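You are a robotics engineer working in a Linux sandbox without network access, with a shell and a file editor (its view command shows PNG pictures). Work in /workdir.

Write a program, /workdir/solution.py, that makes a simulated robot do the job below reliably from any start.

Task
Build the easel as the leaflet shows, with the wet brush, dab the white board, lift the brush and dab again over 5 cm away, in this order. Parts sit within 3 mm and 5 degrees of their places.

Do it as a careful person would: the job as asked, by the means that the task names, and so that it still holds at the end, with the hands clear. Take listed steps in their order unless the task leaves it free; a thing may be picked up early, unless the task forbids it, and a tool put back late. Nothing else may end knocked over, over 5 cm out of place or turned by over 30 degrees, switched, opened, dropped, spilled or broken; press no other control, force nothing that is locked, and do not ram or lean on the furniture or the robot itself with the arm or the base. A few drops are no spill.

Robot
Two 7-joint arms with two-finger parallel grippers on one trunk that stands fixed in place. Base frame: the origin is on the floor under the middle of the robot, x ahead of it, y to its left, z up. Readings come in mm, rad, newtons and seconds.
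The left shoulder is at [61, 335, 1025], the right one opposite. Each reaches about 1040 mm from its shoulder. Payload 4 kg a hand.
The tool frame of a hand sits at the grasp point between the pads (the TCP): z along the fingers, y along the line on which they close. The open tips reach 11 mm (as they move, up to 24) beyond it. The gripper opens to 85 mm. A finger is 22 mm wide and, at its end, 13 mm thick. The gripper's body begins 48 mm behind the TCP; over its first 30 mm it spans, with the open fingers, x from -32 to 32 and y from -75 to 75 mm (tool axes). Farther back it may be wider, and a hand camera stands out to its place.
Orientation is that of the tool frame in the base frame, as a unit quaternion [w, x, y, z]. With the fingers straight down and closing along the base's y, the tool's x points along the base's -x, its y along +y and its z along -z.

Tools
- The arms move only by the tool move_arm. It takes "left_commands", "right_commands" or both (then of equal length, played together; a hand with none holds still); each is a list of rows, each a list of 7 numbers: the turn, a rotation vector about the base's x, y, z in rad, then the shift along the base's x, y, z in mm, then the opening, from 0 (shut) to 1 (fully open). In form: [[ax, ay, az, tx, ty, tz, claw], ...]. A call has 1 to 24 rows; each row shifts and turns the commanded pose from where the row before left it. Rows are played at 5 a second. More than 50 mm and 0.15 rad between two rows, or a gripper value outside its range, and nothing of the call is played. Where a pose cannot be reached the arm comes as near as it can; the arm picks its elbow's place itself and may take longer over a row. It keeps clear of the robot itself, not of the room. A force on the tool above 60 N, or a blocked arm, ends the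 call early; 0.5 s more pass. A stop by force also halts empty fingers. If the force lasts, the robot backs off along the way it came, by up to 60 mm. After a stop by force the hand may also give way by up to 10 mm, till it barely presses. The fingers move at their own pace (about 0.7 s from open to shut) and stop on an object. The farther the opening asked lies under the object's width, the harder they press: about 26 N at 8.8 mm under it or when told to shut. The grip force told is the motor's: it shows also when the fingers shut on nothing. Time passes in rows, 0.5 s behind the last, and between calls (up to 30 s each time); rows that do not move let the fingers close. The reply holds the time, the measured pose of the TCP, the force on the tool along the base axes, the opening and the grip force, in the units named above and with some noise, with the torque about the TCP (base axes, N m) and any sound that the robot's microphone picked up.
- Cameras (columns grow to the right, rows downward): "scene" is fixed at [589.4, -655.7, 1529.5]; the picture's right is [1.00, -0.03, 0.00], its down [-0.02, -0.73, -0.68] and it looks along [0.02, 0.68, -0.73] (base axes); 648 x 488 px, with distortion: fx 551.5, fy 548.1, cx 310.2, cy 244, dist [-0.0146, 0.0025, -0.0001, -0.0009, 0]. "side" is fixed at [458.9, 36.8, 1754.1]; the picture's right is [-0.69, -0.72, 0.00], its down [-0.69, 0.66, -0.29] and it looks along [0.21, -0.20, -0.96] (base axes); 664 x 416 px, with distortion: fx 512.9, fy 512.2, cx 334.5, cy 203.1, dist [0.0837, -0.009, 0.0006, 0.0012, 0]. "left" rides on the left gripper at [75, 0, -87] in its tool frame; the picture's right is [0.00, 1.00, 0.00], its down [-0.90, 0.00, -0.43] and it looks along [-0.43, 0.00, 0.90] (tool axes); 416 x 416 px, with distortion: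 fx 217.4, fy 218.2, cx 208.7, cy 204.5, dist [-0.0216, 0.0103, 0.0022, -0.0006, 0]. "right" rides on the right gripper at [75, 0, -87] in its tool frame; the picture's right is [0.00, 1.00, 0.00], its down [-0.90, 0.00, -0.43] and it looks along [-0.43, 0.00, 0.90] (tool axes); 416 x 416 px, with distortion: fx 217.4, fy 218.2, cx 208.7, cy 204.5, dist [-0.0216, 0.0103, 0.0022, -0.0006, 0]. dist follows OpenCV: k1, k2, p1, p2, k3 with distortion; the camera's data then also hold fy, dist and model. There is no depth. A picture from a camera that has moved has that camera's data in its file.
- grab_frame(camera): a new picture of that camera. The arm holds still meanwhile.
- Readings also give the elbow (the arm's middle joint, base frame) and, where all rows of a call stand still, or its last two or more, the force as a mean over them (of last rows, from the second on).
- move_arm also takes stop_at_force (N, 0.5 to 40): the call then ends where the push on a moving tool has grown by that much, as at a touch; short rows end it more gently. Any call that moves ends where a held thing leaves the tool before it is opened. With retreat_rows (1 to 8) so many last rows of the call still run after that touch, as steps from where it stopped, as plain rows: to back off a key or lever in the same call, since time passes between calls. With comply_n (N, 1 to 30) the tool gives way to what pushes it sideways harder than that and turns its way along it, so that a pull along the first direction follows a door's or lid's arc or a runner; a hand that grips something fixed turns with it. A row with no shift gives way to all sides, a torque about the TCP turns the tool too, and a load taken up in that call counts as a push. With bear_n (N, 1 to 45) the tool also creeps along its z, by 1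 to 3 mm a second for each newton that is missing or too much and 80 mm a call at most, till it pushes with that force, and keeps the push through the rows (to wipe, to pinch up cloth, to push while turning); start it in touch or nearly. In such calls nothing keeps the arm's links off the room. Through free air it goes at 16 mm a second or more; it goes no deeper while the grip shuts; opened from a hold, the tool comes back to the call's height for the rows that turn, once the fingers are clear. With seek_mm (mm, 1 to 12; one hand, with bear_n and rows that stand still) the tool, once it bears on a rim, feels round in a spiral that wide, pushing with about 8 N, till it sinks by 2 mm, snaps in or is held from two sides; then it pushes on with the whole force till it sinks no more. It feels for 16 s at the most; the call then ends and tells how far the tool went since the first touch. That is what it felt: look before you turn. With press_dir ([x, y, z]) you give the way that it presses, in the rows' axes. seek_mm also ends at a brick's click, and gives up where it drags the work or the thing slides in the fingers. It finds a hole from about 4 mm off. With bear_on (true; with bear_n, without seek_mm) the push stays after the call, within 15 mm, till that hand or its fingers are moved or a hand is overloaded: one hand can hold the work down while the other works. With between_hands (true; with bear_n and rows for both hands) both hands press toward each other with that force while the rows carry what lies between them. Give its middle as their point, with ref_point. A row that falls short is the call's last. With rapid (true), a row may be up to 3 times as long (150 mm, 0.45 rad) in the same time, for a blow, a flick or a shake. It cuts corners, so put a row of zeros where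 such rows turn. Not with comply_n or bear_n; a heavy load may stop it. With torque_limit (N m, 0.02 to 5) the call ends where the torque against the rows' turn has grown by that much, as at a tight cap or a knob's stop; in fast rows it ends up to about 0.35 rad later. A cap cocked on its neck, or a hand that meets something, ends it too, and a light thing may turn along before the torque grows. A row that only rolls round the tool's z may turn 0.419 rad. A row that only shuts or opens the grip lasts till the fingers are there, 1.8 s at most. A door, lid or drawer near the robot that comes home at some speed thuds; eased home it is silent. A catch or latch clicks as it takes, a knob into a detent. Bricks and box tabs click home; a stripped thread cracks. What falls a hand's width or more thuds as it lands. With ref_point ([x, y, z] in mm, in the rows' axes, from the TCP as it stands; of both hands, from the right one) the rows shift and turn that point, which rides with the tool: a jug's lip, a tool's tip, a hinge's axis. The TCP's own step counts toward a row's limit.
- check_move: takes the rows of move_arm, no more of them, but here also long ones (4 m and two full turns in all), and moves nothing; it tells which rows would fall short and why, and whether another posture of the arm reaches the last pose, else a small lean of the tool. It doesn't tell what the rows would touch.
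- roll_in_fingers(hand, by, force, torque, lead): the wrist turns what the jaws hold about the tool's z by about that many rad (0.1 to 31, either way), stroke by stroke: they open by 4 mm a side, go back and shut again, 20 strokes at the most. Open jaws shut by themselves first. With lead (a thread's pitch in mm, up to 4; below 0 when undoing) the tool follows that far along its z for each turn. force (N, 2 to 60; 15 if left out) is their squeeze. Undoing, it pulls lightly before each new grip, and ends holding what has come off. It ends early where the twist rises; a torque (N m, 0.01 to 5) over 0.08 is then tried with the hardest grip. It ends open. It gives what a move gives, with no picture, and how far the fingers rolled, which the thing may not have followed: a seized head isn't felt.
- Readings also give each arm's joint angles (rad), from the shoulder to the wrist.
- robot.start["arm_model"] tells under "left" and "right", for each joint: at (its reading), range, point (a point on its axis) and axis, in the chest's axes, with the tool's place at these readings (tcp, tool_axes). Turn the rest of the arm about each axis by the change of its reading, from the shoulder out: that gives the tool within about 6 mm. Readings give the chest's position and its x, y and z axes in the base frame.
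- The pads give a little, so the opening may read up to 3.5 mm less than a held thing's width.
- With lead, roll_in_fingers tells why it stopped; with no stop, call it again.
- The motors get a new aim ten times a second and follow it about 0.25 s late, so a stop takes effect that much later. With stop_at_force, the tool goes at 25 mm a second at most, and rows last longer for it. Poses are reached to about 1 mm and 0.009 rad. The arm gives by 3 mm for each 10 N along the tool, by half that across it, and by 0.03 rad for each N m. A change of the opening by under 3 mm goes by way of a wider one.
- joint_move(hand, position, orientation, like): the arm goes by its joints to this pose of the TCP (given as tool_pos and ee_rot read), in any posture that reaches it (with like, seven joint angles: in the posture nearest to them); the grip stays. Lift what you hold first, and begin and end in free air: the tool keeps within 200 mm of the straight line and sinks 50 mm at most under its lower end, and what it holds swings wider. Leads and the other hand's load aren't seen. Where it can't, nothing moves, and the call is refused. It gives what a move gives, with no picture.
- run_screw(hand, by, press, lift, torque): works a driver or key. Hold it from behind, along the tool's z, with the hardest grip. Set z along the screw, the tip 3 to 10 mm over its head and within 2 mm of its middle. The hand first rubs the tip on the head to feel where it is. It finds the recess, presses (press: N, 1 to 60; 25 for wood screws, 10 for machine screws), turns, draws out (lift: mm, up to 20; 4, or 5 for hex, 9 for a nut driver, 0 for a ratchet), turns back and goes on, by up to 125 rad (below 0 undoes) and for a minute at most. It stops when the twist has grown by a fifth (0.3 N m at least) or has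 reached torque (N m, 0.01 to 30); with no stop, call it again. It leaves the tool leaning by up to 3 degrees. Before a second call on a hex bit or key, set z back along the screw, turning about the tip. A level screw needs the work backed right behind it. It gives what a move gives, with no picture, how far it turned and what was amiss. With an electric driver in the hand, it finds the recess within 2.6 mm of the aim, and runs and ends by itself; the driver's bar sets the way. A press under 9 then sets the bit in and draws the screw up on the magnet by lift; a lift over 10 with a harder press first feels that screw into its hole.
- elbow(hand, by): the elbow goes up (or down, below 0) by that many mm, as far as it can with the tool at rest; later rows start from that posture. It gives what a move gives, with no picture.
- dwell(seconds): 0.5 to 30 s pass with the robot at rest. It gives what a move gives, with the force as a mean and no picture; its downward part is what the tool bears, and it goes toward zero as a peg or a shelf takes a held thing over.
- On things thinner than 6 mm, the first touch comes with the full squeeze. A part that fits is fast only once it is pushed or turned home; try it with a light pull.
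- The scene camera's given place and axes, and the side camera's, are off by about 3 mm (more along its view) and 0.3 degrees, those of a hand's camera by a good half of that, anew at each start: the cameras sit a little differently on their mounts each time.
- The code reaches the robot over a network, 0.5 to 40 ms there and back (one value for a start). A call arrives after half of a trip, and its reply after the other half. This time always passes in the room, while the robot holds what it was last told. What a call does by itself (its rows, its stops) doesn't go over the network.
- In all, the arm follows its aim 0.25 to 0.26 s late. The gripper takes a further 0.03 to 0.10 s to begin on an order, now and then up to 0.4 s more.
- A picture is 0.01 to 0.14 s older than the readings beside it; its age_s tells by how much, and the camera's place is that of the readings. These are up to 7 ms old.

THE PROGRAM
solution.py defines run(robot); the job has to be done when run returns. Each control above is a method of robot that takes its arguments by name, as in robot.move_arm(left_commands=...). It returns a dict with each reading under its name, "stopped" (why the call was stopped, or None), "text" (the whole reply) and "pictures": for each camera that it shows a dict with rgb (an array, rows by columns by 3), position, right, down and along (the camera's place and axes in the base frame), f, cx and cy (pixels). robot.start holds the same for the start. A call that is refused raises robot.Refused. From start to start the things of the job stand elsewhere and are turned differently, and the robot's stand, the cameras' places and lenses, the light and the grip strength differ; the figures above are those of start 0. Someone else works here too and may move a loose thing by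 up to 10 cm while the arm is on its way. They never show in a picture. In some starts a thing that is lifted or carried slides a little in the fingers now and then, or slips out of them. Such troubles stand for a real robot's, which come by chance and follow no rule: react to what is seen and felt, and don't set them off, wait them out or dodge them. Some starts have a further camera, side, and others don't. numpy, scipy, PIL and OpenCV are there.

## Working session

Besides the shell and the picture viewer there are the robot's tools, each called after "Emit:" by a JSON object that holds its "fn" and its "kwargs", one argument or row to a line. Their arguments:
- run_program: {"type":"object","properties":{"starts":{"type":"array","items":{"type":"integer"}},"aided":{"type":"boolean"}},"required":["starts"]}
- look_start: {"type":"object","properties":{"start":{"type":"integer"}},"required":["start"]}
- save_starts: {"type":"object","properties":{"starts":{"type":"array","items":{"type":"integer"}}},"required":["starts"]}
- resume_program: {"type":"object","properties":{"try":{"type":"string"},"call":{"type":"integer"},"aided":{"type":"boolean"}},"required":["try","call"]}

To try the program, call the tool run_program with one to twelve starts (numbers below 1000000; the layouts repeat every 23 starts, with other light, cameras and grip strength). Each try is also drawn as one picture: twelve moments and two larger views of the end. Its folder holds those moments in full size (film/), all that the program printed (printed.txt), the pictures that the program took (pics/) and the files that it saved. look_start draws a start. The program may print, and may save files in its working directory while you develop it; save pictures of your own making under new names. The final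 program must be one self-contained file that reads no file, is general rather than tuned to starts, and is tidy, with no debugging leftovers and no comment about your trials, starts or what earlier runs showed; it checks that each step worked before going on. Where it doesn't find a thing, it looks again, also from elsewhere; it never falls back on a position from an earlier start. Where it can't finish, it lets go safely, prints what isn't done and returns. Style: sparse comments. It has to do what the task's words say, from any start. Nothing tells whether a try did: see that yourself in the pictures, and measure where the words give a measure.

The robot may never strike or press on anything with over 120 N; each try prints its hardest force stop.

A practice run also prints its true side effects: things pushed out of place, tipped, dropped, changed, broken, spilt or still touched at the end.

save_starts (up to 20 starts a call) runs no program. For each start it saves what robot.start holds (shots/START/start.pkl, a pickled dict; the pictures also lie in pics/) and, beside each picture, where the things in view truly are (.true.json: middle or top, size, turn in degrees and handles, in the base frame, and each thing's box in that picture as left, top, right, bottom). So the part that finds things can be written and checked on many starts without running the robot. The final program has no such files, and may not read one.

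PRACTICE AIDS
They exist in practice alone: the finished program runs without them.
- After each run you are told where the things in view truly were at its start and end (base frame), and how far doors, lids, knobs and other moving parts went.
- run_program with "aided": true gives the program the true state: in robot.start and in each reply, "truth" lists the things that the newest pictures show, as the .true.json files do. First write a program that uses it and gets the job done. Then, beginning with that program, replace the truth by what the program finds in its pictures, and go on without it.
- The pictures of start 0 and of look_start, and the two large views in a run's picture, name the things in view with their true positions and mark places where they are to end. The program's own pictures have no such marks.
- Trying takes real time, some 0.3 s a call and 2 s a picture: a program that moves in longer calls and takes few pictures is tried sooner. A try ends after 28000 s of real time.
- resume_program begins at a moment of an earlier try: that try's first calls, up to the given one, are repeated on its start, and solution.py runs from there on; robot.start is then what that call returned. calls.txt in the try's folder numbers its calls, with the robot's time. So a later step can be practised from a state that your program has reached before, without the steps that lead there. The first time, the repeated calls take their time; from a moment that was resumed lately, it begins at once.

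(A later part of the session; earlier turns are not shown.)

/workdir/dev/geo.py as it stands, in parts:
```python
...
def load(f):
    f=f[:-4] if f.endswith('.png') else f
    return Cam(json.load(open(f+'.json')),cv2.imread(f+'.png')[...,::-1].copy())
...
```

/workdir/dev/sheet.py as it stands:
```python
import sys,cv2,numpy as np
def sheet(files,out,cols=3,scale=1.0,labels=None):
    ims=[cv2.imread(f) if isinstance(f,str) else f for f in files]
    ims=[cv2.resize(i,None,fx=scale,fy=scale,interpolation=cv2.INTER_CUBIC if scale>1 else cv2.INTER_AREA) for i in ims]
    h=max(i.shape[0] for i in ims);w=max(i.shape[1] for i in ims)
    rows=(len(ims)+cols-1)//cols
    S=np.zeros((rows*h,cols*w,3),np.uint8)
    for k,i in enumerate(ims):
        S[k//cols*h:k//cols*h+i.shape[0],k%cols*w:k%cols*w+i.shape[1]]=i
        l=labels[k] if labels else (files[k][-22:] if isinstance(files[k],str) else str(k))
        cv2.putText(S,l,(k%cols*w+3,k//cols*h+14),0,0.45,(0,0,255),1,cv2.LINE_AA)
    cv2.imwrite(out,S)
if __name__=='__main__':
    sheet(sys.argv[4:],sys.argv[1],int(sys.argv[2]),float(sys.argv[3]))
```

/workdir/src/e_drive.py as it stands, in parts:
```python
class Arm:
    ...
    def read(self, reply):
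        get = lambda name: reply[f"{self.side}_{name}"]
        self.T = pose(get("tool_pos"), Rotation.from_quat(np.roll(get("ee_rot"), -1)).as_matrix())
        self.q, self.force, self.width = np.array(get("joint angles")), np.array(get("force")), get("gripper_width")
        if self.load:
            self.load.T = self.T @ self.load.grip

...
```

Emit:
{"fn": "run_program", "kwargs": {
  "starts": [16],
  "aided": true
}}

```text
start 16: the program ran to its end; ended at 204 s after 99 calls; force stops 0; side effects: none; picture: runs/017_start16/film.png
truly, at the start (base frame, mm): easel foot middle [641.0, 61.0, 752.0], turned -105.0 degrees; easel cheek middle [655.0, 303.0, 827.0], turned -87.0 degrees; easel cheek middle [657.0, 261.0, 827.0], turned -87.0 degrees; cross bar middle [658.0, 219.0, 764.0], turned 3.0 degrees; white board middle [831.0, -15.0, 848.0], turned -56.0 degrees; wet brush middle [604.0, -136.0, 768.0], turned -100.0 degrees; brush rest middle [604.0, -136.0, 755.0], turned -100.0 degrees; easel parts holder middle [656.0, 261.0, 749.0], turned -87.0 degrees; grey joint bracket middle [625.0, -350.0, 756.0], turned -90.0 degrees; mini canvas middle [650.0, 485.0, 748.0], turned -85.0 degrees; mixing slab middle [745.0, -145.0, 746.0], turned -90.0 degrees
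truly, at the end (base frame, mm): easel foot middle [641.0, 61.0, 752.0], turned -105.0 degrees; easel cheek middle [654.0, 104.0, 828.0], turned -105.0 degrees; easel cheek middle [657.0, 255.0, 827.0], turned -87.0 degrees; cross bar middle [658.0, 219.0, 764.0], turned 3.0 degrees; white board middle [831.0, -15.0, 848.0], turned -56.0 degrees; wet brush middle [604.0, -136.0, 768.0], turned -100.0 degrees; grey joint bracket middle [625.0, -350.0, 756.0], turned -90.0 degrees; grey joint bracket middle [625.0, -435.0, 756.0], turned -90.0 degrees; easel parts holder middle [656.0, 261.0, 749.0], turned -87.0 degrees; brush rest middle [604.0, -136.0, 755.0], turned -100.0 degrees; mini canvas middle [650.0, 485.0, 748.0], turned -85.0 degrees; blue servo middle [735.0, -365.0, 760.0], turned -90.0 degrees; arm turntable middle [640.0, -545.0, 753.0], turned -90.0 degrees
1), (0.68, 0.54), (0.53, 0.33), (0.51, 0.39), [np.float64(0.9), np.float64(0.56), np.float64(0.65), np.float64(0.66)], (-1, 0.68, 3.8), (-1, 0.66, 5.5), (-1, 0.71, 5.7), (-1, 0.63, 10.8), np.float64(1.9211884544931437)]
   stayed parts tray 0.78 576.0 [ 0.29  0.19 -0.    0.01]
   slot cheek 0.77 [-0.14  0.28 -0.03 -0.04  0.3   0.07]
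   slot cheek 0.76 [-0.15  0.41 -0.04  0.12  0.36  0.04]
   slot cross bar 0.94 [ 0.06  0.64  0.01  0.08 -0.13  0.99]
   hold cheek left 4 0.2 0.0 [ 0.18  0.51  0.11  2.07 -0.67 -0.06  0.52]
   stayed parts tray 0.69 381.0 [ 0.68 -0.46  0.   -0.31]
   approach None [ 1.48 -0.26 -0.06  0.34 -0.09 -0.25] [0.3 0.1 0.4]
   width 5.3 [0.  0.2 0.5]
   lifted None 4.8 [-0.6  0.4 -0.2]
   stayed foot 0.91 373.0 [ 0.23 -0.28  0.    0.04]
   load cheek 0.73 [ 0.15 -0.36  1.15 -0.02  0.35  0.09] [149. 202.   6.   9.]
   above [ 0.27  0.52 18.23  0.04 -0.13 -0.15]
   down False [ 0.64  0.45  0.45  0.03  0.13 -0.11] [-0.9  0.1  3. ]
   home False [ 0.67  0.59  0.36  0.    0.25 -0.21] [-3.7  0.5 16.5]
   stayed foot 0.68 725.0 [-0.04  0.14 -0.   -0.12]
   verify cheek 0.47 [ 1.4   0.17  1.05 -0.06  0.03 -0.48]
== cheek0 call 76 t 167 cpu 28 [np.float64(0.59), np.float64(0.5), np.float64(0.56), np.float64(0.48)]
   stayed parts tray 0.46 408.0 [0.57 0.18 0.   0.06]
   search parts tray
Traceback (most recent call last):
  File "solution.py", line 1235, in run
    go(job)
    ~~^^^^^
  File "solution.py", line 1241, in go
    for k in(0,1): job.fit_cheek(job.cheeks[k],CHEEK_PLACES[k]);mark(job,f'cheek{k}')
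                   ~~~~~~~~~~~~~^^^^^^^^^^^^^^^^^^^^^^^^^^^^^^^
  File "solution.py", line 1168, in fit_cheek
    arm, hold = self.take(cheek, lambda: {self.left: cheek_holds(place)}, 30, 5, self.inspect_tray)
                ~~~~~~~~~^^^^^^^^^^^^^^^^^^^^^^^^^^^^^^^^^^^^^^^^^^^^^^^^^^^^^^^^^^^^^^^^^^^^^^^^^^
  File "solution.py", line 1067, in take
    if not self.stayed(group, views):
           ~~~~~~~~~~~^^^^^^^^^^^^^^
  File "solution.py", line 985, in stayed
    self.search(group, views)
    ~~~~~~~~~~~^^^^^^^^^^^^^^
  File "solution.py", line 976, in search
    raise Trouble(f"the {group[0].name} was not found again")
<run_path>.Trouble: the parts tray was not found again
== end call 99 t 204 cpu 42 [np.float64(0.28), (0.5, 0.44), (0.41, 0.12), (0.41, 0.18), np.float64(0.42), np.float64(0.55), np.float64(0.49), (0.53, 0.32), (0.39, 0.28), (0.34, 0.23), (0.57, 0.29), (0.43, 0.27), (0.42, 0.24), (0.59, 0.43), (0.44, 0.21), (0.44, 0.23)]
```

```bash
cd /workdir; cat > /tmp/t.py <<'E'
exec(open('/workdir/dev/off.py').read())
log=pickle.load(open('runs/017_start16/log.pkl','rb'));ims=[];L=[]
for i,(n,k,r) in enumerate(log):
    if 55<=i<=82:
        t=[t['centre'] for t in r.get('truth',[]) if t['name']=='easel cheek']
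        print(i,n,len(k.get('left_commands',[])),r.get('left_tool_pos'),r.get('left_force'),t)
        if n=='grab_frame' and k['camera'] in('left','right'): ims.append(r['pictures'][k['camera']]['rgb'][...,::-1]);L.append(str(i))
sheet(ims,'out/a.png',4,1.1,L)
E
python /tmp/t.py
```

```text
55 move_arm 18 [612.0, 301.3, 873.6] [0.9, -0.6, 0.8] [[655.0, 303.0, 827.0], [657.0, 261.0, 827.0]]
56 grab_frame 0 None None [[655.0, 303.0, 827.0], [657.0, 261.0, 827.0]]
57 move_arm 2 [622.0, 300.9, 860.0] [-0.5, 0.1, 0.1] [[655.0, 303.0, 827.0], [657.0, 261.0, 827.0]]
58 move_arm 4 [649.1, 303.1, 824.0] [0.3, 0.1, 0.4] [[655.0, 303.0, 827.0], [657.0, 255.0, 827.0]]
59 move_arm 1 [649.1, 303.1, 823.1] [0.0, 0.2, 0.5] [[655.0, 303.0, 827.0], [657.0, 255.0, 827.0]]
60 move_arm 3 [648.3, 303.9, 853.7] [-0.6, 0.4, -0.2] [[654.0, 304.0, 858.0], [657.0, 255.0, 827.0]]
61 move_arm 14 [647.9, 105.6, 854.2] [0.5, -0.1, -0.8] [[654.0, 104.0, 859.0], [657.0, 255.0, 827.0]]
62 move_arm 2 [647.6, 105.9, 858.1] [-0.1, -0.4, 0.7] [[653.0, 104.0, 862.0], [657.0, 255.0, 827.0]]
63 move_arm 0 [647.6, 105.9, 858.0] [0.3, 0.4, 0.1] [[653.0, 104.0, 862.0], [657.0, 255.0, 827.0]]
64 move_arm 0 [647.6, 106.0, 858.0] [1.0, 0.2, -0.2] [[653.0, 104.0, 862.0], [657.0, 255.0, 827.0]]
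65 grab_frame 0 None None [[653.0, 104.0, 862.0], [657.0, 255.0, 827.0]]
66 grab_frame 0 None None [[653.0, 104.0, 862.0], [657.0, 255.0, 827.0]]
67 move_arm 3 [649.0, 105.7, 841.7] [-0.3, -0.3, 0.1] [[655.0, 104.0, 846.0], [657.0, 255.0, 827.0]]
68 move_arm 12 [648.5, 105.4, 823.9] [-0.9, 0.1, 3.0] [[654.0, 104.0, 828.0], [657.0, 255.0, 827.0]]
69 move_arm 9 [648.5, 105.5, 823.8] [-3.7, 0.5, 16.5] [[654.0, 104.0, 828.0], [657.0, 255.0, 827.0]]
70 move_arm 1 [648.4, 105.9, 823.6] [0.6, 0.1, -0.6] [[654.0, 104.0, 828.0], [657.0, 255.0, 827.0]]
71 move_arm 5 [615.1, 116.4, 862.3] [-0.5, 0.7, -0.2] [[654.0, 104.0, 828.0], [657.0, 255.0, 827.0]]
72 grab_frame 0 None None [[654.0, 104.0, 828.0], [657.0, 255.0, 827.0]]
73 grab_frame 0 None None [[654.0, 104.0, 828.0], [657.0, 255.0, 827.0]]
74 move_arm 0 [615.2, 116.3, 862.1] [0.3, 0.3, 0.4] [[654.0, 104.0, 828.0], [657.0, 255.0, 827.0]]
75 move_arm 0 [616.0, 116.0, 862.5] [0.9, 0.2, 0.6] [[654.0, 104.0, 828.0], [657.0, 255.0, 827.0]]
76 move_arm 0 [615.9, 116.0, 862.5] [0.1, 0.6, 0.0] [[654.0, 104.0, 828.0], [657.0, 255.0, 827.0]]
77 grab_frame 0 None None [[654.0, 104.0, 828.0], [657.0, 255.0, 827.0]]
78 grab_frame 0 None None [[654.0, 104.0, 828.0], [657.0, 255.0, 827.0]]
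79 move_arm 9 [545.6, 359.9, 899.9] [0.2, -0.2, -0.5] [[654.0, 104.0, 828.0], [657.0, 255.0, 827.0]]
80 grab_frame 0 None None [[654.0, 104.0, 828.0], [657.0, 255.0, 827.0]]
81 grab_frame 0 None None [[654.0, 104.0, 828.0], [657.0, 255.0, 827.0]]
82 grab_frame 0 None None [[654.0, 104.0, 828.0], [657.0, 255.0, 827.0]]
```

View /workdir/out/a.png

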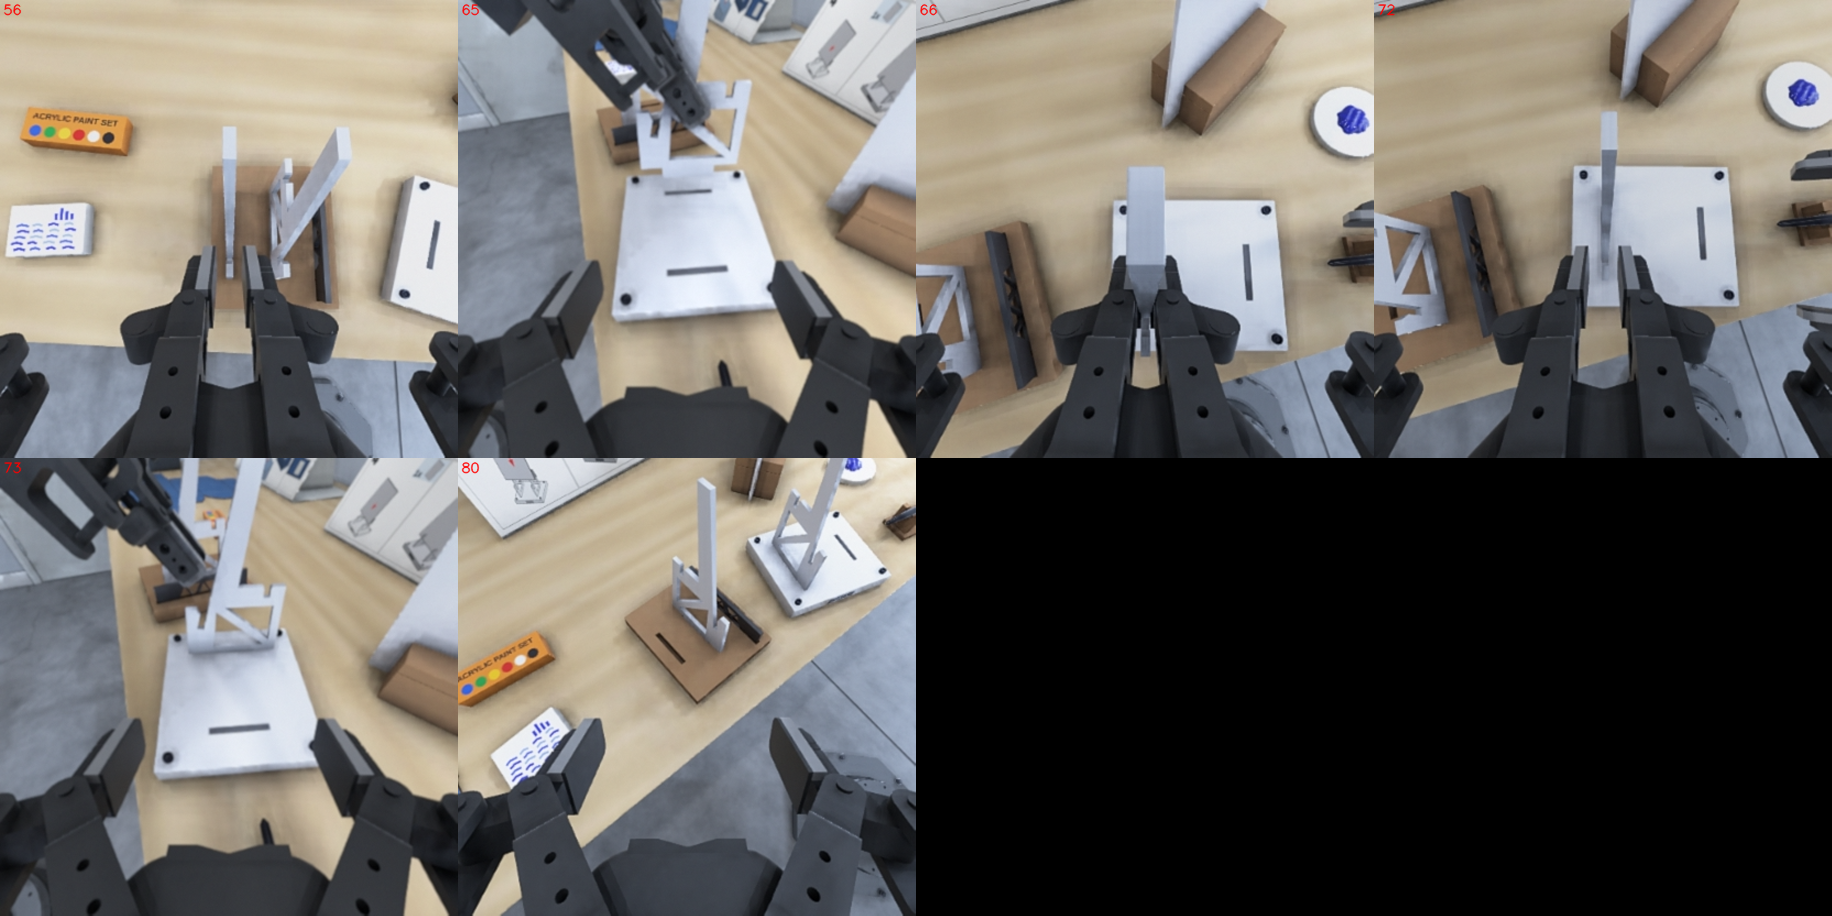

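```bash
cd /workdir; ls; wc -l src/*.py dev/*.py; cat src/a_head.py src/b_shapes.py
```

```text
__pycache__
dev
out
pics
runs
shots
solution.py
src
start0
  101 src/a_head.py
  168 src/b_shapes.py
  195 src/c_sight.py
  110 src/d_arm.py
  146 src/e_drive.py
  119 src/f_world.py
  159 src/g_job.py
  188 src/h_hands.py
   76 dev/base.py
   53 dev/geo.py
   52 dev/harness.py
   14 dev/ls.py
   79 dev/off.py
   14 dev/sheet.py
   10 dev/spy.py
 1484 total
"""Build the easel from the leaflet, then dab its board twice with the wet brush.

Things are found by fitting their shapes to the pictures; every move is tried on a model
of the arms and the table first. Units are mm and rad, and poses are 4 x 4 matrices.
"""
import itertools
from collections import namedtuple

import cv2
import numpy as np
from scipy.ndimage import distance_transform_edt
from scipy.spatial import ConvexHull
from scipy.spatial.transform import Rotation

X, Y, Z = np.eye(3)
DEG = np.pi / 180


class Trouble(Exception):
    """A step did not work out."""


class NoWay(Trouble):
    """An arm cannot get where it was asked to; it has not moved."""


# ---------------------------------------------------------------- poses

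def unit(v):
    v = np.asarray(v, float)
    return v / np.maximum(np.linalg.norm(v, axis=-1, keepdims=True), 1e-9)


def wrap(angle):
    return (angle + np.pi) % (2 * np.pi) - np.pi


def pose(place=(0, 0, 0), axes=None):
    T = np.eye(4)
    T[:3, 3] = place
    if axes is not None:
        T[:3, :3] = axes
    return T


def shift(*v):
    return pose(np.ravel(v))


def turn(vector, about=(0, 0, 0)):
    R = Rotation.from_rotvec(vector).as_matrix()
    return pose(about - R @ about, R)


def flat(x, y, z, yaw):
    return shift(x, y, z) @ turn(Z * yaw)


def inv(T):
    return np.linalg.inv(T)


def apply(T, points):
    return np.asarray(points, float) @ T[:3, :3].T + T[:3, 3]


def yaw_of(T):
    return np.arctan2(T[1, 0], T[0, 0])


def rotvec(R):
    return Rotation.from_matrix(R.reshape(-1, 3, 3)).as_rotvec().reshape(R.shape[:-1])


def gap(A, B):
    """Turn and shift, along the base's axes, that take A to B."""
    spin = rotvec(B[..., :3, :3] @ np.swapaxes(A[..., :3, :3], -1, -2))
    return np.concatenate([spin, B[..., :3, 3] - A[..., :3, 3]], -1)


def distance(A, B):
    d = gap(A, B)
    return np.linalg.norm(d[3:]), np.linalg.norm(d[:3])


def line(A, B, step=20.0, swing=0.08):
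    d = gap(A, B)
    n = int(max(1, np.ceil(np.linalg.norm(d[3:]) / step), np.ceil(np.linalg.norm(d[:3]) / swing)))
    return [pose(A[:3, 3] + d[3:] * t, turn(d[:3] * t)[:3, :3] @ A[:3, :3])
            for t in np.arange(1, n + 1) / n]


def tool(place, along, closing):
    z = unit(along)
    y = unit(closing - z * np.dot(closing, z))
    return pose(place, np.array([np.cross(y, z), y, z]).T)


def heading(azimuth, dip=0.0):
    return np.array([np.cos(azimuth) * np.cos(dip), np.sin(azimuth) * np.cos(dip), -np.sin(dip)])


# ---------------------------------------------------------------- shapes

def lattice(*axes):
    return np.array(list(itertools.product(*map(np.atleast_1d, axes))), float)


def box(x0, x1, y0, y1, z0, z1):
    return lattice((x0, x1), (y0, y1), (z0, z1))


def fence(x, y, z):
    return np.vstack([lattice((-x, x), np.linspace(-y, y, 6)[1:-1], z), lattice(np.linspace(-x, x, 6)[1:-1], (-y, y), z)])


def plate(outline, thickness):
    """A convex (y, z) outline, given a thickness along x."""
    return np.array([(x, y, z) for x in (-thickness / 2, thickness / 2) for y, z in outline], float)


def ring(x, y, z, radius, n=12):
    a = np.arange(n) * 2 * np.pi / n
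    return np.c_[x + radius * np.cos(a), y + radius * np.sin(a), np.full(n, z)]


def rod(x0, r0, x1, r1):
    return np.vstack([ring(0, 0, x0, r0), ring(0, 0, x1, r1)])[:, [2, 0, 1]]


def frame(x0, x1, y0, y1, z):
    return np.array([(x0, y0, z), (x1, y0, z), (x1, y1, z), (x0, y1, z)], float)


def along_edge(a, b, spacing=3.0):
    n = max(1, int(np.linalg.norm(b - a) / spacing))
    return [np.r_[a + (b - a) * (i + 0.5) / n, unit(b - a)] for i in range(n)]


class Shape:
    """Convex solids and how they look.

    The tint is a mix of colours that drops across the outline. Loops, if given, are sought in place of
    the outline. A probe is a set of points, the shade expected there and a weight.
    """

    def __init__(self, tint, solids, probes, loops=()):
        self.tint, self.corners, self.probes = np.array(tint, np.float32), np.vstack(solids), probes
        self.trust = 0.2 if tint == DULL else 1.0
        faces, edges = [], []
        for corners in solids:
            planes = ConvexHull(corners).equations
            planes = planes[np.unique(planes.round(3) + 0.0, axis=0, return_index=True)[1]]
            faces.append(planes)
            on = np.abs(corners @ planes[:, :3].T + planes[:, 3]) < 1e-3
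            for i, j in itertools.combinations(range(len(planes)), 2):
                ends = corners[on[:, i] & on[:, j]]
                if len(ends) > 1:
                    a = ends[np.linalg.norm(ends - ends[0], axis=1).argmax()]
                    b = ends[np.linalg.norm(ends - a, axis=1).argmax()]
                    edges += [np.r_[e, planes[i, :3], planes[j, :3]] for e in along_edge(a, b)]
        most = max(map(len, faces))
        self.planes = np.array([f[np.arange(most) % len(f)] for f in faces])
        edges = np.array(edges)
        cells = np.unique(np.floor(edges[:, :3] / 9), axis=0, return_index=True)[1]
        self.balls = np.c_[edges[cells, :3], np.full(len(cells), 3.0)]
        drawn = [np.r_[e, np.zeros(6)] for loop in loops for a, b in zip(loop, np.roll(loop, -1, 0))
                 for e in along_edge(a, b)]
        self.edges = np.array(drawn) if drawn else edges
        self.centre = (self.corners.min(0) + self.corners.max(0)) / 2
        self.radius = np.linalg.norm(self.corners - self.centre, axis=1).max()

    def clearance(self, points):
        return (points @ self.planes[..., :3].reshape(-1, 3).T + self.planes[..., 3].ravel()).reshape(
            points.shape[:-1] + self.planes.shape[:2]).max(-1).min(-1)

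    def depth(self, origin, rays):
        """How many ray lengths from the origin each ray first meets the shape."""
        height = self.planes[..., :3] @ origin + self.planes[..., 3]
        slope = np.tensordot(rays, self.planes[..., :3], (1, 2)) + 1e-12
        t = -height / slope
        enter = np.where(slope < 0, t, -np.inf).max(-1)
        leave = np.where(slope > 0, t, np.inf).min(-1)
        return np.where((enter < leave) & (enter > 0), enter, np.inf).min(-1)


WHITE, DARK, BROWN, BLUE, TABLE = range(5)
COOL, BRIGHT, DIM, DULL = (-0.9, 0, 1.0), (0, 0.3, 0.4), (-0.4, -0.3, 0), (0, -0.4, -0.4)

# The foot's front, with the label, and a cheek's hook lie toward their own -y.
FOOT_TOP, SLOT_X, TENON, LEAN = 18.0, 45.0, 12.0, 15 * DEG
FOOT = Shape(BRIGHT, [box(-75, 75, -65, 65, 0, FOOT_TOP)],
             [(fence(68, 58, FOOT_TOP), WHITE, 1), (lattice((-25, 0, 25), (-30, 0, 30), FOOT_TOP), WHITE, 0.5),
              (lattice((-66, 66), (-56, 56), 21), WHITE, -0.3), (lattice((-45, 45), (-15, 0, 15), FOOT_TOP), WHITE, -0.3),
              (fence(86, 76, 9), WHITE, -1)],
             [frame(-75, 75, -65, 65, FOOT_TOP)]
             + [frame(x - 3, x + 3, -24.5, 24.5, FOOT_TOP)[::-1] for x in (-SLOT_X, SLOT_X)])
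CHEEK_POINTS = [(-24, 0), (24, 0), (24, 12), (-24, 12), (-43, 12), (45, 12), (45, 82), (33, 82), (33, 72),
                (27.5, 72), (27.5, 80.5), (26, 82), (5.7, 82), (19.7, 162), (7.6, 162), (-25, 42.2), (-30.7, 43.8),
                (-27, 58.4), (-29.3, 63.8), (-38.9, 63.8), (-12.7, 60.2), (-16.7, 20.2), (32.1, 20.2),
                (-4.1, 64), (37, 64), (37, 26.5)]
CHEEK_PIECES = [(0, 1, 2, 3), (4, 5, 22, 21), (5, 6, 7, 8, 24, 25), (22, 5, 25, 23, 20), (23, 24, 8, 9),
                (23, 9, 10, 11, 12), (20, 23, 12, 13, 14, 15), (4, 21, 20, 15), (4, 15, 16), (4, 16, 17, 18, 19)]
CHEEK = Shape(COOL, [plate([CHEEK_POINTS[i] for i in piece], 5) for piece in CHEEK_PIECES],
              [(np.array([(0, -32, 24), (0, -34, 48), (0, -10, 72), (0, 18, 72), (0, 40, 72), (0, -2, 96), (0, 4, 120),
                          (0, 10, 144)]), WHITE, 1), (np.array([(0, -26, 120), (0, 32, 120), (0, -18, 144)]), WHITE, -0.3)])
BAR = Shape(DIM, [box(-2.5, 2.5, -62, 62, 0, 30)], [(lattice(0, np.linspace(-56, 56, 8), 26), DARK, 1)])
BOARD = Shape(COOL, [box(-2, 2, -76, 76, 0, 203)],
              [(np.vstack([lattice(0, (-68, 68), (14, 34, 54, 110, 190)), lattice(0, (-40, 0, 40), 54)]), WHITE, 1.5),
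               (lattice(0, (-85, 85), (14, 34, 54)), WHITE, -0.7)])
TRAY = Shape(DULL, [box(-60, 60, -70, 70, 0, 18)], [(fence(53, 63, 18), BROWN, 1), (fence(72, 82, 9), BROWN, -0.5)])
BLOCK = Shape(DULL, [box(-35, 35, -55, 55, 0, 50)],
              [(lattice((-29, -8), (-48, 0, 48), (15, 45)), BROWN, 1.5), (lattice(-55, (-50, 0, 50), 15), TABLE, 0.5)])
BRISTLES = 90.0
BRUSH = Shape(DIM, [rod(-90, 2.4, -40, 4.7), rod(-40, 4.7, 15, 6), rod(15, 6, 42, 5.7), rod(42, 5.7, 80, 3.8),
                    rod(80, 3.8, BRISTLES, 1)],
              [(lattice(np.arange(-72, 40, 12), 0, 0), DARK, 1), (lattice((70, 76, 82), 0, 0), BLUE, 0.5),
               (lattice((-72, -20, 20, 76), (-13, 13), 0), DARK, -0.7), (lattice(76, (-13, 13), 0), BLUE, -0.5)])
REST = Shape(DULL, [box(-50, 50, -22, 22, 0, 6)] + [box(x - 4, x + 4, y - 4, y + 4, 6, 30) for x in (-42, 42) for y in (-11.5, 11.5)],
             [(lattice((-42, -14, 14, 42), (-16, 16), 6), BROWN, 0.7), (fence(62, 36, 0), TABLE, 0.3)])


# Places in the foot's frame. The bar's and the board's own x is their normal.
CHEEK_PLACES = [shift(x, 0, FOOT_TOP - TENON) for x in (-SLOT_X, SLOT_X)]
BAR_PLACE = flat(0, 30.25, FOOT_TOP - TENON + 62, np.pi / 2)
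BOARD_PLACE = shift(0, -27.85, FOOT_TOP - TENON + 43) @ turn(-X * LEAN) @ turn(Z * np.pi / 2)

# A way to hold a thing: its pose in the tool frame, the opening to come with, the place in the foot's
# frame, how unwelcome this way is, and how far the closing fingers turn the thing where it stands.
Hold = namedtuple("Hold", "grip width place cost twist", defaults=[0.0])


def cheek_holds(place):
    return [Hold(inv(tool((0, (z - 102) / 4, z), heading(np.pi / 2, dip * DEG), side * X)), 14, place,
                 abs(dip - 50) / 30 + (z - 78) / 30)
            for dip, z, side in lattice((65, 55, 45, 35), (78, 90), (1, -1))]


def bar_holds():
    return [Hold(inv(tool((0, way * off, 39), heading(way * np.pi / 2, dip * DEG), side * X)), 16,
                 BAR_PLACE @ turn(Z * flip), (90 - dip) / 40 + off / 40)
            for (dip, off), way, side, flip in itertools.product(
                ((90, 0), (80, 0), (80, 12), (70, 12), (70, 22), (60, 22)), (1, -1), (1, -1), (0, np.pi))]


def board_holds(way):
    """Holds from the side that lies toward way * y."""
    return [Hold(inv(tool((0, way * 72, z), heading(-way * np.pi / 2, dip * DEG), side * X)),
                 min(85, 22 + 3.6 * twist), BOARD_PLACE, (twist / 11) ** 2 + abs(z - 100) / 90 * (0.3 + twist / 10),
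                 way * twist * DEG)
            for (dip, z), twist, side in itertools.product(
                ((10, 110), (25, 100), (40, 100), (25, 150), (45, 160), (55, 195)), (0, 5, 10, 14, 18), (1, -1))]


class Thing:
    """A shape at a pose; while an arm holds it, the grip is its pose in the tool frame."""

    def __init__(self, name, shape, T=None):
        self.name, self.shape, self.T = name, shape, T
        self.holder = self.grip = None
        self.matches = []

    def at(self, *point):
        return apply(self.T, np.ravel(point))

    def move(self, T):
        self.T = T
        if self.holder:
            self.grip = inv(self.holder.T) @ T
```

```bash
cd /workdir; cat src/c_sight.py src/d_arm.py
```

```text
# ---------------------------------------------------------------- sight

def ramp(value, low, high):
    return np.clip((value - low) / (high - low), 0, 1)


def nudge(delta):
    return shift(delta[3:]) @ turn(delta[:3])


def sample(image, pixels):
    grid = pixels.reshape(len(pixels), -1, 2).astype(np.float32)
    values = cv2.remap(image, grid[..., 0], grid[..., 1], cv2.INTER_LINEAR, borderMode=cv2.BORDER_CONSTANT)
    return values.reshape(pixels.shape[:-1] + image.shape[2:])


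class Camera:
    """What is known of a camera's error on its mount: a turn and a shift in its own axes."""

    def __init__(self, degrees, mm):
        self.error = np.zeros(6)
        self.spread = np.repeat([degrees * DEG, mm], 3)
        self.table_colour = np.array([200.0, 183.0, 157.0])


class View:
    """One picture, with the hands as they stood. Colours are relative to the table's."""

    def __init__(self, picture, camera, world):
        axes = np.array([picture[name] for name in ("right", "down", "along")]).T
        self.given = pose(picture["position"], Rotation.from_matrix(axes).as_matrix())
        self.camera, self.world = camera, world
        self.K = np.array([[picture["f"], 0, picture["cx"]], [0, picture.get("fy", picture["f"]), picture["cy"]], [0, 0, 1.0]])
        self.dist = np.array(picture.get("dist", np.zeros(5)), float)
        self.hands = {arm: arm.T for arm in world.arms}
        rgb = np.asarray(picture["rgb"], np.float32)
        h, w = rgb.shape[:2]
        pixels = np.stack(np.meshgrid(np.arange(2, w, 4), np.arange(2, h, 4)), -1)
        rays = self.rays(pixels)
        covered = np.zeros(rays.shape[:2], bool)
        for arm in world.arms:
            centres, radii = arm.body()
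            for centre, radius in zip(centres - self.T[:3, 3], radii):
                if centre @ centre > (radius + 6) ** 2:
                    covered |= rays @ centre > np.sqrt(centre @ centre - radius ** 2)
        self.free = cv2.resize(1 - covered.astype(np.float32), (w, h))
        self.free[[0, 1, -2, -1]] = self.free[:, [0, 1, -2, -1]] = 0
        pixels, rays = pixels[~covered][::7], rays[~covered][::7]
        ground = self.on_level(rays, world.table)
        bare = (np.abs(ground[:, 0] - 740) < 190) & (np.abs(ground[:, 1]) < 500) & (rays[:, 2] < 0)
        bare &= np.isinf(self.depth(rays, world.things))
        if bare.sum() > 25:
            camera.table_colour = np.median(rgb[pixels[bare, 1], pixels[bare, 0]], 0)
        self.rgb = (rgb / camera.table_colour).astype(np.float32)

    @property
    def T(self):
        return self.given @ nudge(self.camera.error)

    def rays(self, pixels):
        plane = cv2.undistortPoints(pixels.reshape(-1, 1, 2).astype(float), self.K, self.dist)[:, 0]
        return unit(np.c_[plane, np.ones(len(plane))] @ self.T[:3, :3].T).reshape(pixels.shape[:-1] + (3,))

    def on_level(self, rays, z):
        return self.T[:3, 3] + rays * ((z - self.T[2, 3]) / np.minimum(rays[..., 2:], -1e-6))

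    def project(self, points):
        p = apply(inv(self.T), points)
        depth = np.maximum(p[..., 2], 1e-3)
        x, y = np.clip(p[..., 0] / depth, -1.3, 1.3), np.clip(p[..., 1] / depth, -1.3, 1.3)
        r = x * x + y * y
        k1, k2, p1, p2, k3 = self.dist
        radial = 1 + r * (k1 + r * (k2 + r * k3))
        bent = [x * radial + 2 * p1 * x * y + p2 * (r + 2 * x * x), y * radial + p1 * (r + 2 * y * y) + 2 * p2 * x * y]
        return np.stack(bent, -1) * self.K[[0, 1], [0, 1]] + self.K[:2, 2]

    def place(self, thing):
        """Where the thing stood when the picture was taken."""
        return self.hands[thing.holder] @ thing.grip if thing.holder in self.hands else thing.T

    def depth(self, rays, things):
        depth = np.full(len(rays), np.inf)
        for thing in things:
            back = inv(self.place(thing))
            origin, local = apply(back, self.T[:3, 3]), rays @ back[:3, :3].T
            toward = thing.shape.centre - origin
            near = toward @ toward - (unit(local) @ toward) ** 2 < thing.shape.radius ** 2
            depth[near] = np.minimum(depth[near], thing.shape.depth(origin, local[near]))
        return depth

    def sees(self, points, things):
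        clear = self.depth(points - self.T[:3, 3], things) > 0.985
        return clear & (sample(self.free, self.project(points)) > 0.9)

    def shades(self):
        """How white, dark, brown, blue and table-like each pixel is."""
        r, g, b = np.moveaxis(self.rgb, -1, 0)
        cool = (b - r) / (b + r + 0.05)
        blue = ramp(cool, 0.27, 0.38) * ramp(b - g, 0.25, 0.4)
        white = ramp(cool, 0.04, 0.1) * ramp(g, 0.6, 0.85) * (1 - blue)
        dark = (1 - ramp(r, 0.35, 0.65)) * ramp(cool, -0.06, 0.02) * (1 - blue)
        brown = (1 - ramp(cool, -0.06, -0.02)) * (1 - ramp(g, 0.7, 0.82))
        table = (1 - ramp(np.abs(cool), 0.05, 0.09)) * ramp(g, 0.7, 0.82)
        return np.stack([white, dark, brown, blue, table], -1).astype(np.float32)

    def edges(self, thing, reach):
        """Find the thing's edges near where they are expected.

        Returns the expected points, how far each shifts across its edge in the picture per mm
        that it moves, how many pixels out the edge was found, and how sure that is.
        """
        T, eye = self.place(thing), self.T[:3, 3]
        edges = thing.shape.edges
        points = apply(T, edges[:, :3])
        tangent, first, second = (edges[:, i:i + 3] @ T[:3, :3].T for i in (3, 6, 9))
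        sight = points - eye
        drawn = ~edges[:, 6:].any(1)
        across = unit(np.cross(sight, tangent))
        across *= np.where(drawn, 1, np.sign(np.sum(across * (first + second), 1)))[:, None]
        keep = drawn | (np.sum(first * sight, 1) * np.sum(second * sight, 1) < 0)
        keep &= np.linalg.norm(np.cross(unit(sight), tangent), axis=1) > 0.25
        size = np.linalg.norm(sight, axis=1, keepdims=True) / self.K[0, 0]
        if keep.any():
            keep[keep] = self.sees(points[keep], {thing, *self.world.things})
        for pixels in (1.0, 2.5):
            keep[keep] = drawn[keep] | np.isinf(self.depth((sight + across * size * pixels)[keep], [thing]))
        if not keep.any():
            return np.zeros((0, 3)), np.zeros((0, 3)), np.zeros(0), np.zeros(0)
        points, across, tangent = points[keep], across[keep], tangent[keep]
        at = self.project(points)
        along = unit(self.project(points + tangent) - at)
        normal = along[:, ::-1] * (1, -1)
        gain = np.sum((self.project(points + across * 0.1) - at) * normal, 1, keepdims=True) * 10
        normal *= np.sign(gain)
        steps = np.arange(-reach - 1, reach + 1.01, 0.25)
        grid = at[:, None, None] + normal[:, None, None] * steps[:, None, None] + along[:, None, None] * np.arange(-1, 2)[:, None]
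        profile = sample(self.rgb, grid).mean(2) @ thing.shape.tint
        drop = (profile[:, :-6] - profile[:, 6:]) * (sample(self.free, grid[:, 3:-3, 1]) > 0.5)
        steps = steps[3:-3]
        peak = (drop[:, 1:-1] >= drop[:, :-2]) & (drop[:, 1:-1] > drop[:, 2:])
        score = peak * np.sqrt(np.maximum(drop[:, 1:-1], 0)) * np.exp(-0.5 * (steps[1:-1] / reach) ** 2)
        best, rows = score.argmax(1) + 1, np.arange(len(at))
        height = drop[rows, best] * (score.max(1) > 0)
        share = np.maximum(0, drop - 0.6 * height[:, None]) * (np.abs(steps - steps[best, None]) < 1.3) + 1e-9
        return points, across * np.abs(gain), share @ steps / share.sum(1) * (height > 0), ramp(height, 0.04, 0.16)


def fit(groups, views, freedom, cameras=(), reaches=(6, 4, 3, 2, 2)):
    """Move rigid groups of things, and the cameras named, till their edges match the pictures.

    The freedom is how far a group may be off: turns, then shifts, along its first thing's axes.
    Each thing is left with its matches: for each view, how many edge points fit and how many were in sight.
    """
    items = [group[0] for group in groups] + list(cameras)
    spread = np.concatenate([freedom] * len(groups) + [camera.spread for camera in cameras])
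    state = np.concatenate([np.zeros(6 * len(groups))] + [camera.error for camera in cameras])
    for reach in reaches:
        H, b = np.diag(spread ** -2.0), -state / spread ** 2
        for group in groups:
            for thing in group:
                thing.matches = []
                for view in views:
                    points, gain, offset, sure = view.edges(thing, reach)
                    J = np.zeros((len(points), len(state)))
                    for item, T, sign in ((group[0], view.place(group[0]), 1), (view.camera, view.T, -1)):
                        if item in items:
                            k = 6 * items.index(item)
                            J[:, k:k + 6] = sign * np.c_[np.cross(points - T[:3, 3], gain) @ T[:3, :3], gain @ T[:3, :3]]
                    # Glare and blur move all of a thing's edges out or in alike.
                    glare = np.clip(np.median(np.r_[offset[sure > 0.5], 0]), -0.4, 0.9) * (reach < 4)
                    weight = sure * thing.shape.trust / (1 + ((offset - glare) / (0.3 * reach)) ** 2) / (0.5 * reach) ** 2
                    total, pull = weight.sum() + 6, J.T @ weight
                    H += J.T @ (J * weight[:, None]) - np.outer(pull, pull) / total
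                    b += J.T @ (offset * weight) - pull * (offset @ weight) / total
                    thing.matches.append((float(np.sum(sure * (np.abs(offset - glare) < 0.5 * reach))), len(points)))
        step = np.linalg.solve(H, b).reshape(-1, 6)
        state += step.ravel()
        for group, delta in zip(groups, step):
            carry(group, group[0].T @ nudge(delta))
        for camera, delta in zip(cameras, step[len(groups):]):
            camera.error = camera.error + delta
    return min(match(group) for group in groups)


def match(group):
    found, expected = np.sum([thing.matches for thing in group], (0, 1))
    return found / max(expected, 30)


def carry(group, T):
    """Put the first of the group at that pose; the others go with it."""
    change = T @ inv(group[0].T)
    for thing in group:
        thing.move(change @ thing.T)

# ---------------------------------------------------------------- arms

LENS = pose((75, 0, -87), np.array([[0, 1, 0], [-0.9026, 0, -0.4305], [-0.4305, 0, 0.9026]]).T)
BACK = shift(0, 0, -60)
WRIST_BALLS = np.array([[0, 0, -66, 23], [0, 20, -86, 29], [0, -20, -86, 29], [0, 0, -118, 41],
                        [0, 0, -155, 41], [0, 0, -195, 41], [0, 0, -235, 43], [0, 0, -275, 47],
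                        [-44, 10, -92, 17], [-44, -10, -92, 17], [-44, 0, -114, 21],
                        [50, 0, -117, 13], [82, 0, -101, 24],
                        [60, 0, -158, 26], [60, 26, -158, 26], [60, -26, -158, 26]], float)


def hand_balls(width):
    """The gripper as balls (x, y, z, radius) in the tool frame; the first twelve are the pads."""
    half, tip = width / 2, tip_reach(width)
    pads = [[x, half + 7, tip - z, 7] for z in (6.5, 18, 30) for x in (-5, 5)]
    links = [[0, half + 24, tip - 49, 9], [-7, half + 9, tip - 46, 10], [7, half + 9, tip - 46, 10],
             [-9, half / 2 + 11, -46, 11], [9, half / 2 + 11, -46, 11],
             [0, 69, -44, 12], [0, 67, -64, 12], [0, 63, -84, 14]]
    both = [[x, s * y, z, r] for x, y, z, r in pads + links for s in (1, -1)]
    return np.vstack([both, WRIST_BALLS])


def tip_reach(width):
    return 24 - 13 * (width / 85) ** 2


class Chain:
    """Kinematics of one arm, for many postures at once."""

    def __init__(self, start, side):
        model = start["arm_model"][side]
        chest = pose(start["chest position"], np.array(start["chest axes"]).T)
        self.zero = np.array(model["at"])
        self.low, self.high = np.array(model["range"]).T
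        self.points = apply(chest, model["point"])
        self.axes = unit(np.array(model["axis"]) @ chest[:3, :3].T)
        self.tool = chest @ pose(model["tcp"], Rotation.from_matrix(np.array(model["tool_axes"]).T).as_matrix())
        self.twists = np.zeros((7, 4, 4))
        for twist, axis, point in zip(self.twists, self.axes, self.points):
            twist[:3, :3], twist[:3, 3] = np.cross(np.eye(3), axis), np.cross(point, axis)
        self.shoulder = self.points[1]

    def forward(self, q):
        angle = (q - self.zero)[..., None, None]
        T = np.eye(4) + np.sin(angle) * self.twists + (1 - np.cos(angle)) * (self.twists @ self.twists)
        for i in range(1, 7):
            T[..., i, :, :] = T[..., i - 1, :, :] @ T[..., i, :, :]
        points = (T[..., :3, :3] @ self.points[..., None])[..., 0] + T[..., :3, 3]
        axes = (T[..., :3, :3] @ self.axes[..., None])[..., 0]
        return T[..., 6, :, :] @ self.tool, points, axes

    def jacobian(self, q):
        T, points, axes = self.forward(q)
        J = np.concatenate([axes, np.cross(axes, T[..., None, :3, 3] - points) / 300], -1)
        return T, np.swapaxes(J, -1, -2)

    def step(self, q, goal, pull=0.0, damping=1e-4):
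        T, J = self.jacobian(q)
        error = gap(T, goal) / (1, 1, 1, 300, 300, 300)
        pull = (pull + np.zeros_like(q))[..., None]
        Jt = np.swapaxes(J, -1, -2)
        move = (pull + Jt @ np.linalg.solve(J @ Jt + damping * np.eye(6), error[..., None] - J @ pull))[..., 0]
        move *= np.minimum(1, 0.5 / (np.abs(move).max(-1, keepdims=True) + 1e-9))
        return np.clip(q + move, self.low, self.high), np.linalg.norm(error, axis=-1)

    def strain(self, q):
        """Zero for an easy posture; grows near joint limits, singularities and with a low elbow."""
        room = np.minimum(q - self.low, self.high - q)
        J = self.jacobian(q)[1]
        weakest = np.linalg.svd(J, compute_uv=False)[..., -1]
        elbow = self.forward(q)[1][..., 3, 2] - self.shoulder[2]
        return (np.sum(np.maximum(0, 1 - room / 0.5) ** 2, -1) * 3
                + np.maximum(0, 1 - weakest / 0.25) ** 2 * 3 + np.maximum(0, 1 - elbow / 200) ** 2)

    def solve(self, goals):
        """An elbow-up posture for each goal and its strain, infinite where there is none."""
        goals = np.array(goals)[:, None]
        seeds = [[0, 0.8, 0, 1.2, a, b, c] for a, b in ((0, 0.9), (0, -0.7), (1.3, 1), (-1.3, 1)) for c in (-1.7, 1.7)]
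        q = np.tile(seeds, (len(goals), 1, 1))
        for i in range(36):
            room = np.minimum(q - self.low, self.high - q)
            pull = -0.3 * q * (0, 0, 1, 0, 0.05, 0, 0) - np.sign(q - (self.low + self.high) / 2) * np.maximum(0, 0.4 - room) * 0.3
            q, error = self.step(q, goals, pull * (i < 30), 1e-2 if i < 12 else 1e-4)
        cost = np.where(error < 2e-3, self.strain(q) + 0.1 * np.abs(q[..., 4]) + 0.2 * np.abs(q[..., 2]), np.inf)
        best = cost.argmin(1)
        return q[np.arange(len(q)), best], cost.min(1)

    def follow(self, q, path):
        """Postures that the controller passes on a path, or None if it would fall short."""
        postures = []
        for goal in path:
            before = q
            for _ in range(3):
                q, error = self.step(q, goal)
            room = np.minimum(q - self.low, self.high - q)
            worse = room < np.minimum(before - self.low, self.high - before)
            if error > 3e-3 or np.any(worse & (room < 0.08)) or np.abs(q - before).max() > 0.45:
                return None
            postures.append(q)
        return np.array(postures)

    def balls(self, q, hand):
        T, points, _ = self.forward(q)
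        links = [points[..., a, :] + (points[..., b, :] - points[..., a, :]) * t
                 for a, b, ts in ((1, 3, (0.3, 0.5, 0.7, 0.85)), (3, 5, np.linspace(0, 1, 7))) for t in ts]
        centres = np.concatenate([hand[:, :3] @ np.swapaxes(T[..., :3, :3], -1, -2) + T[..., None, :3, 3],
                                  np.stack(links, -2)], -2)
        return centres, np.r_[hand[:, 3], np.full(len(links), 56.0)]
```

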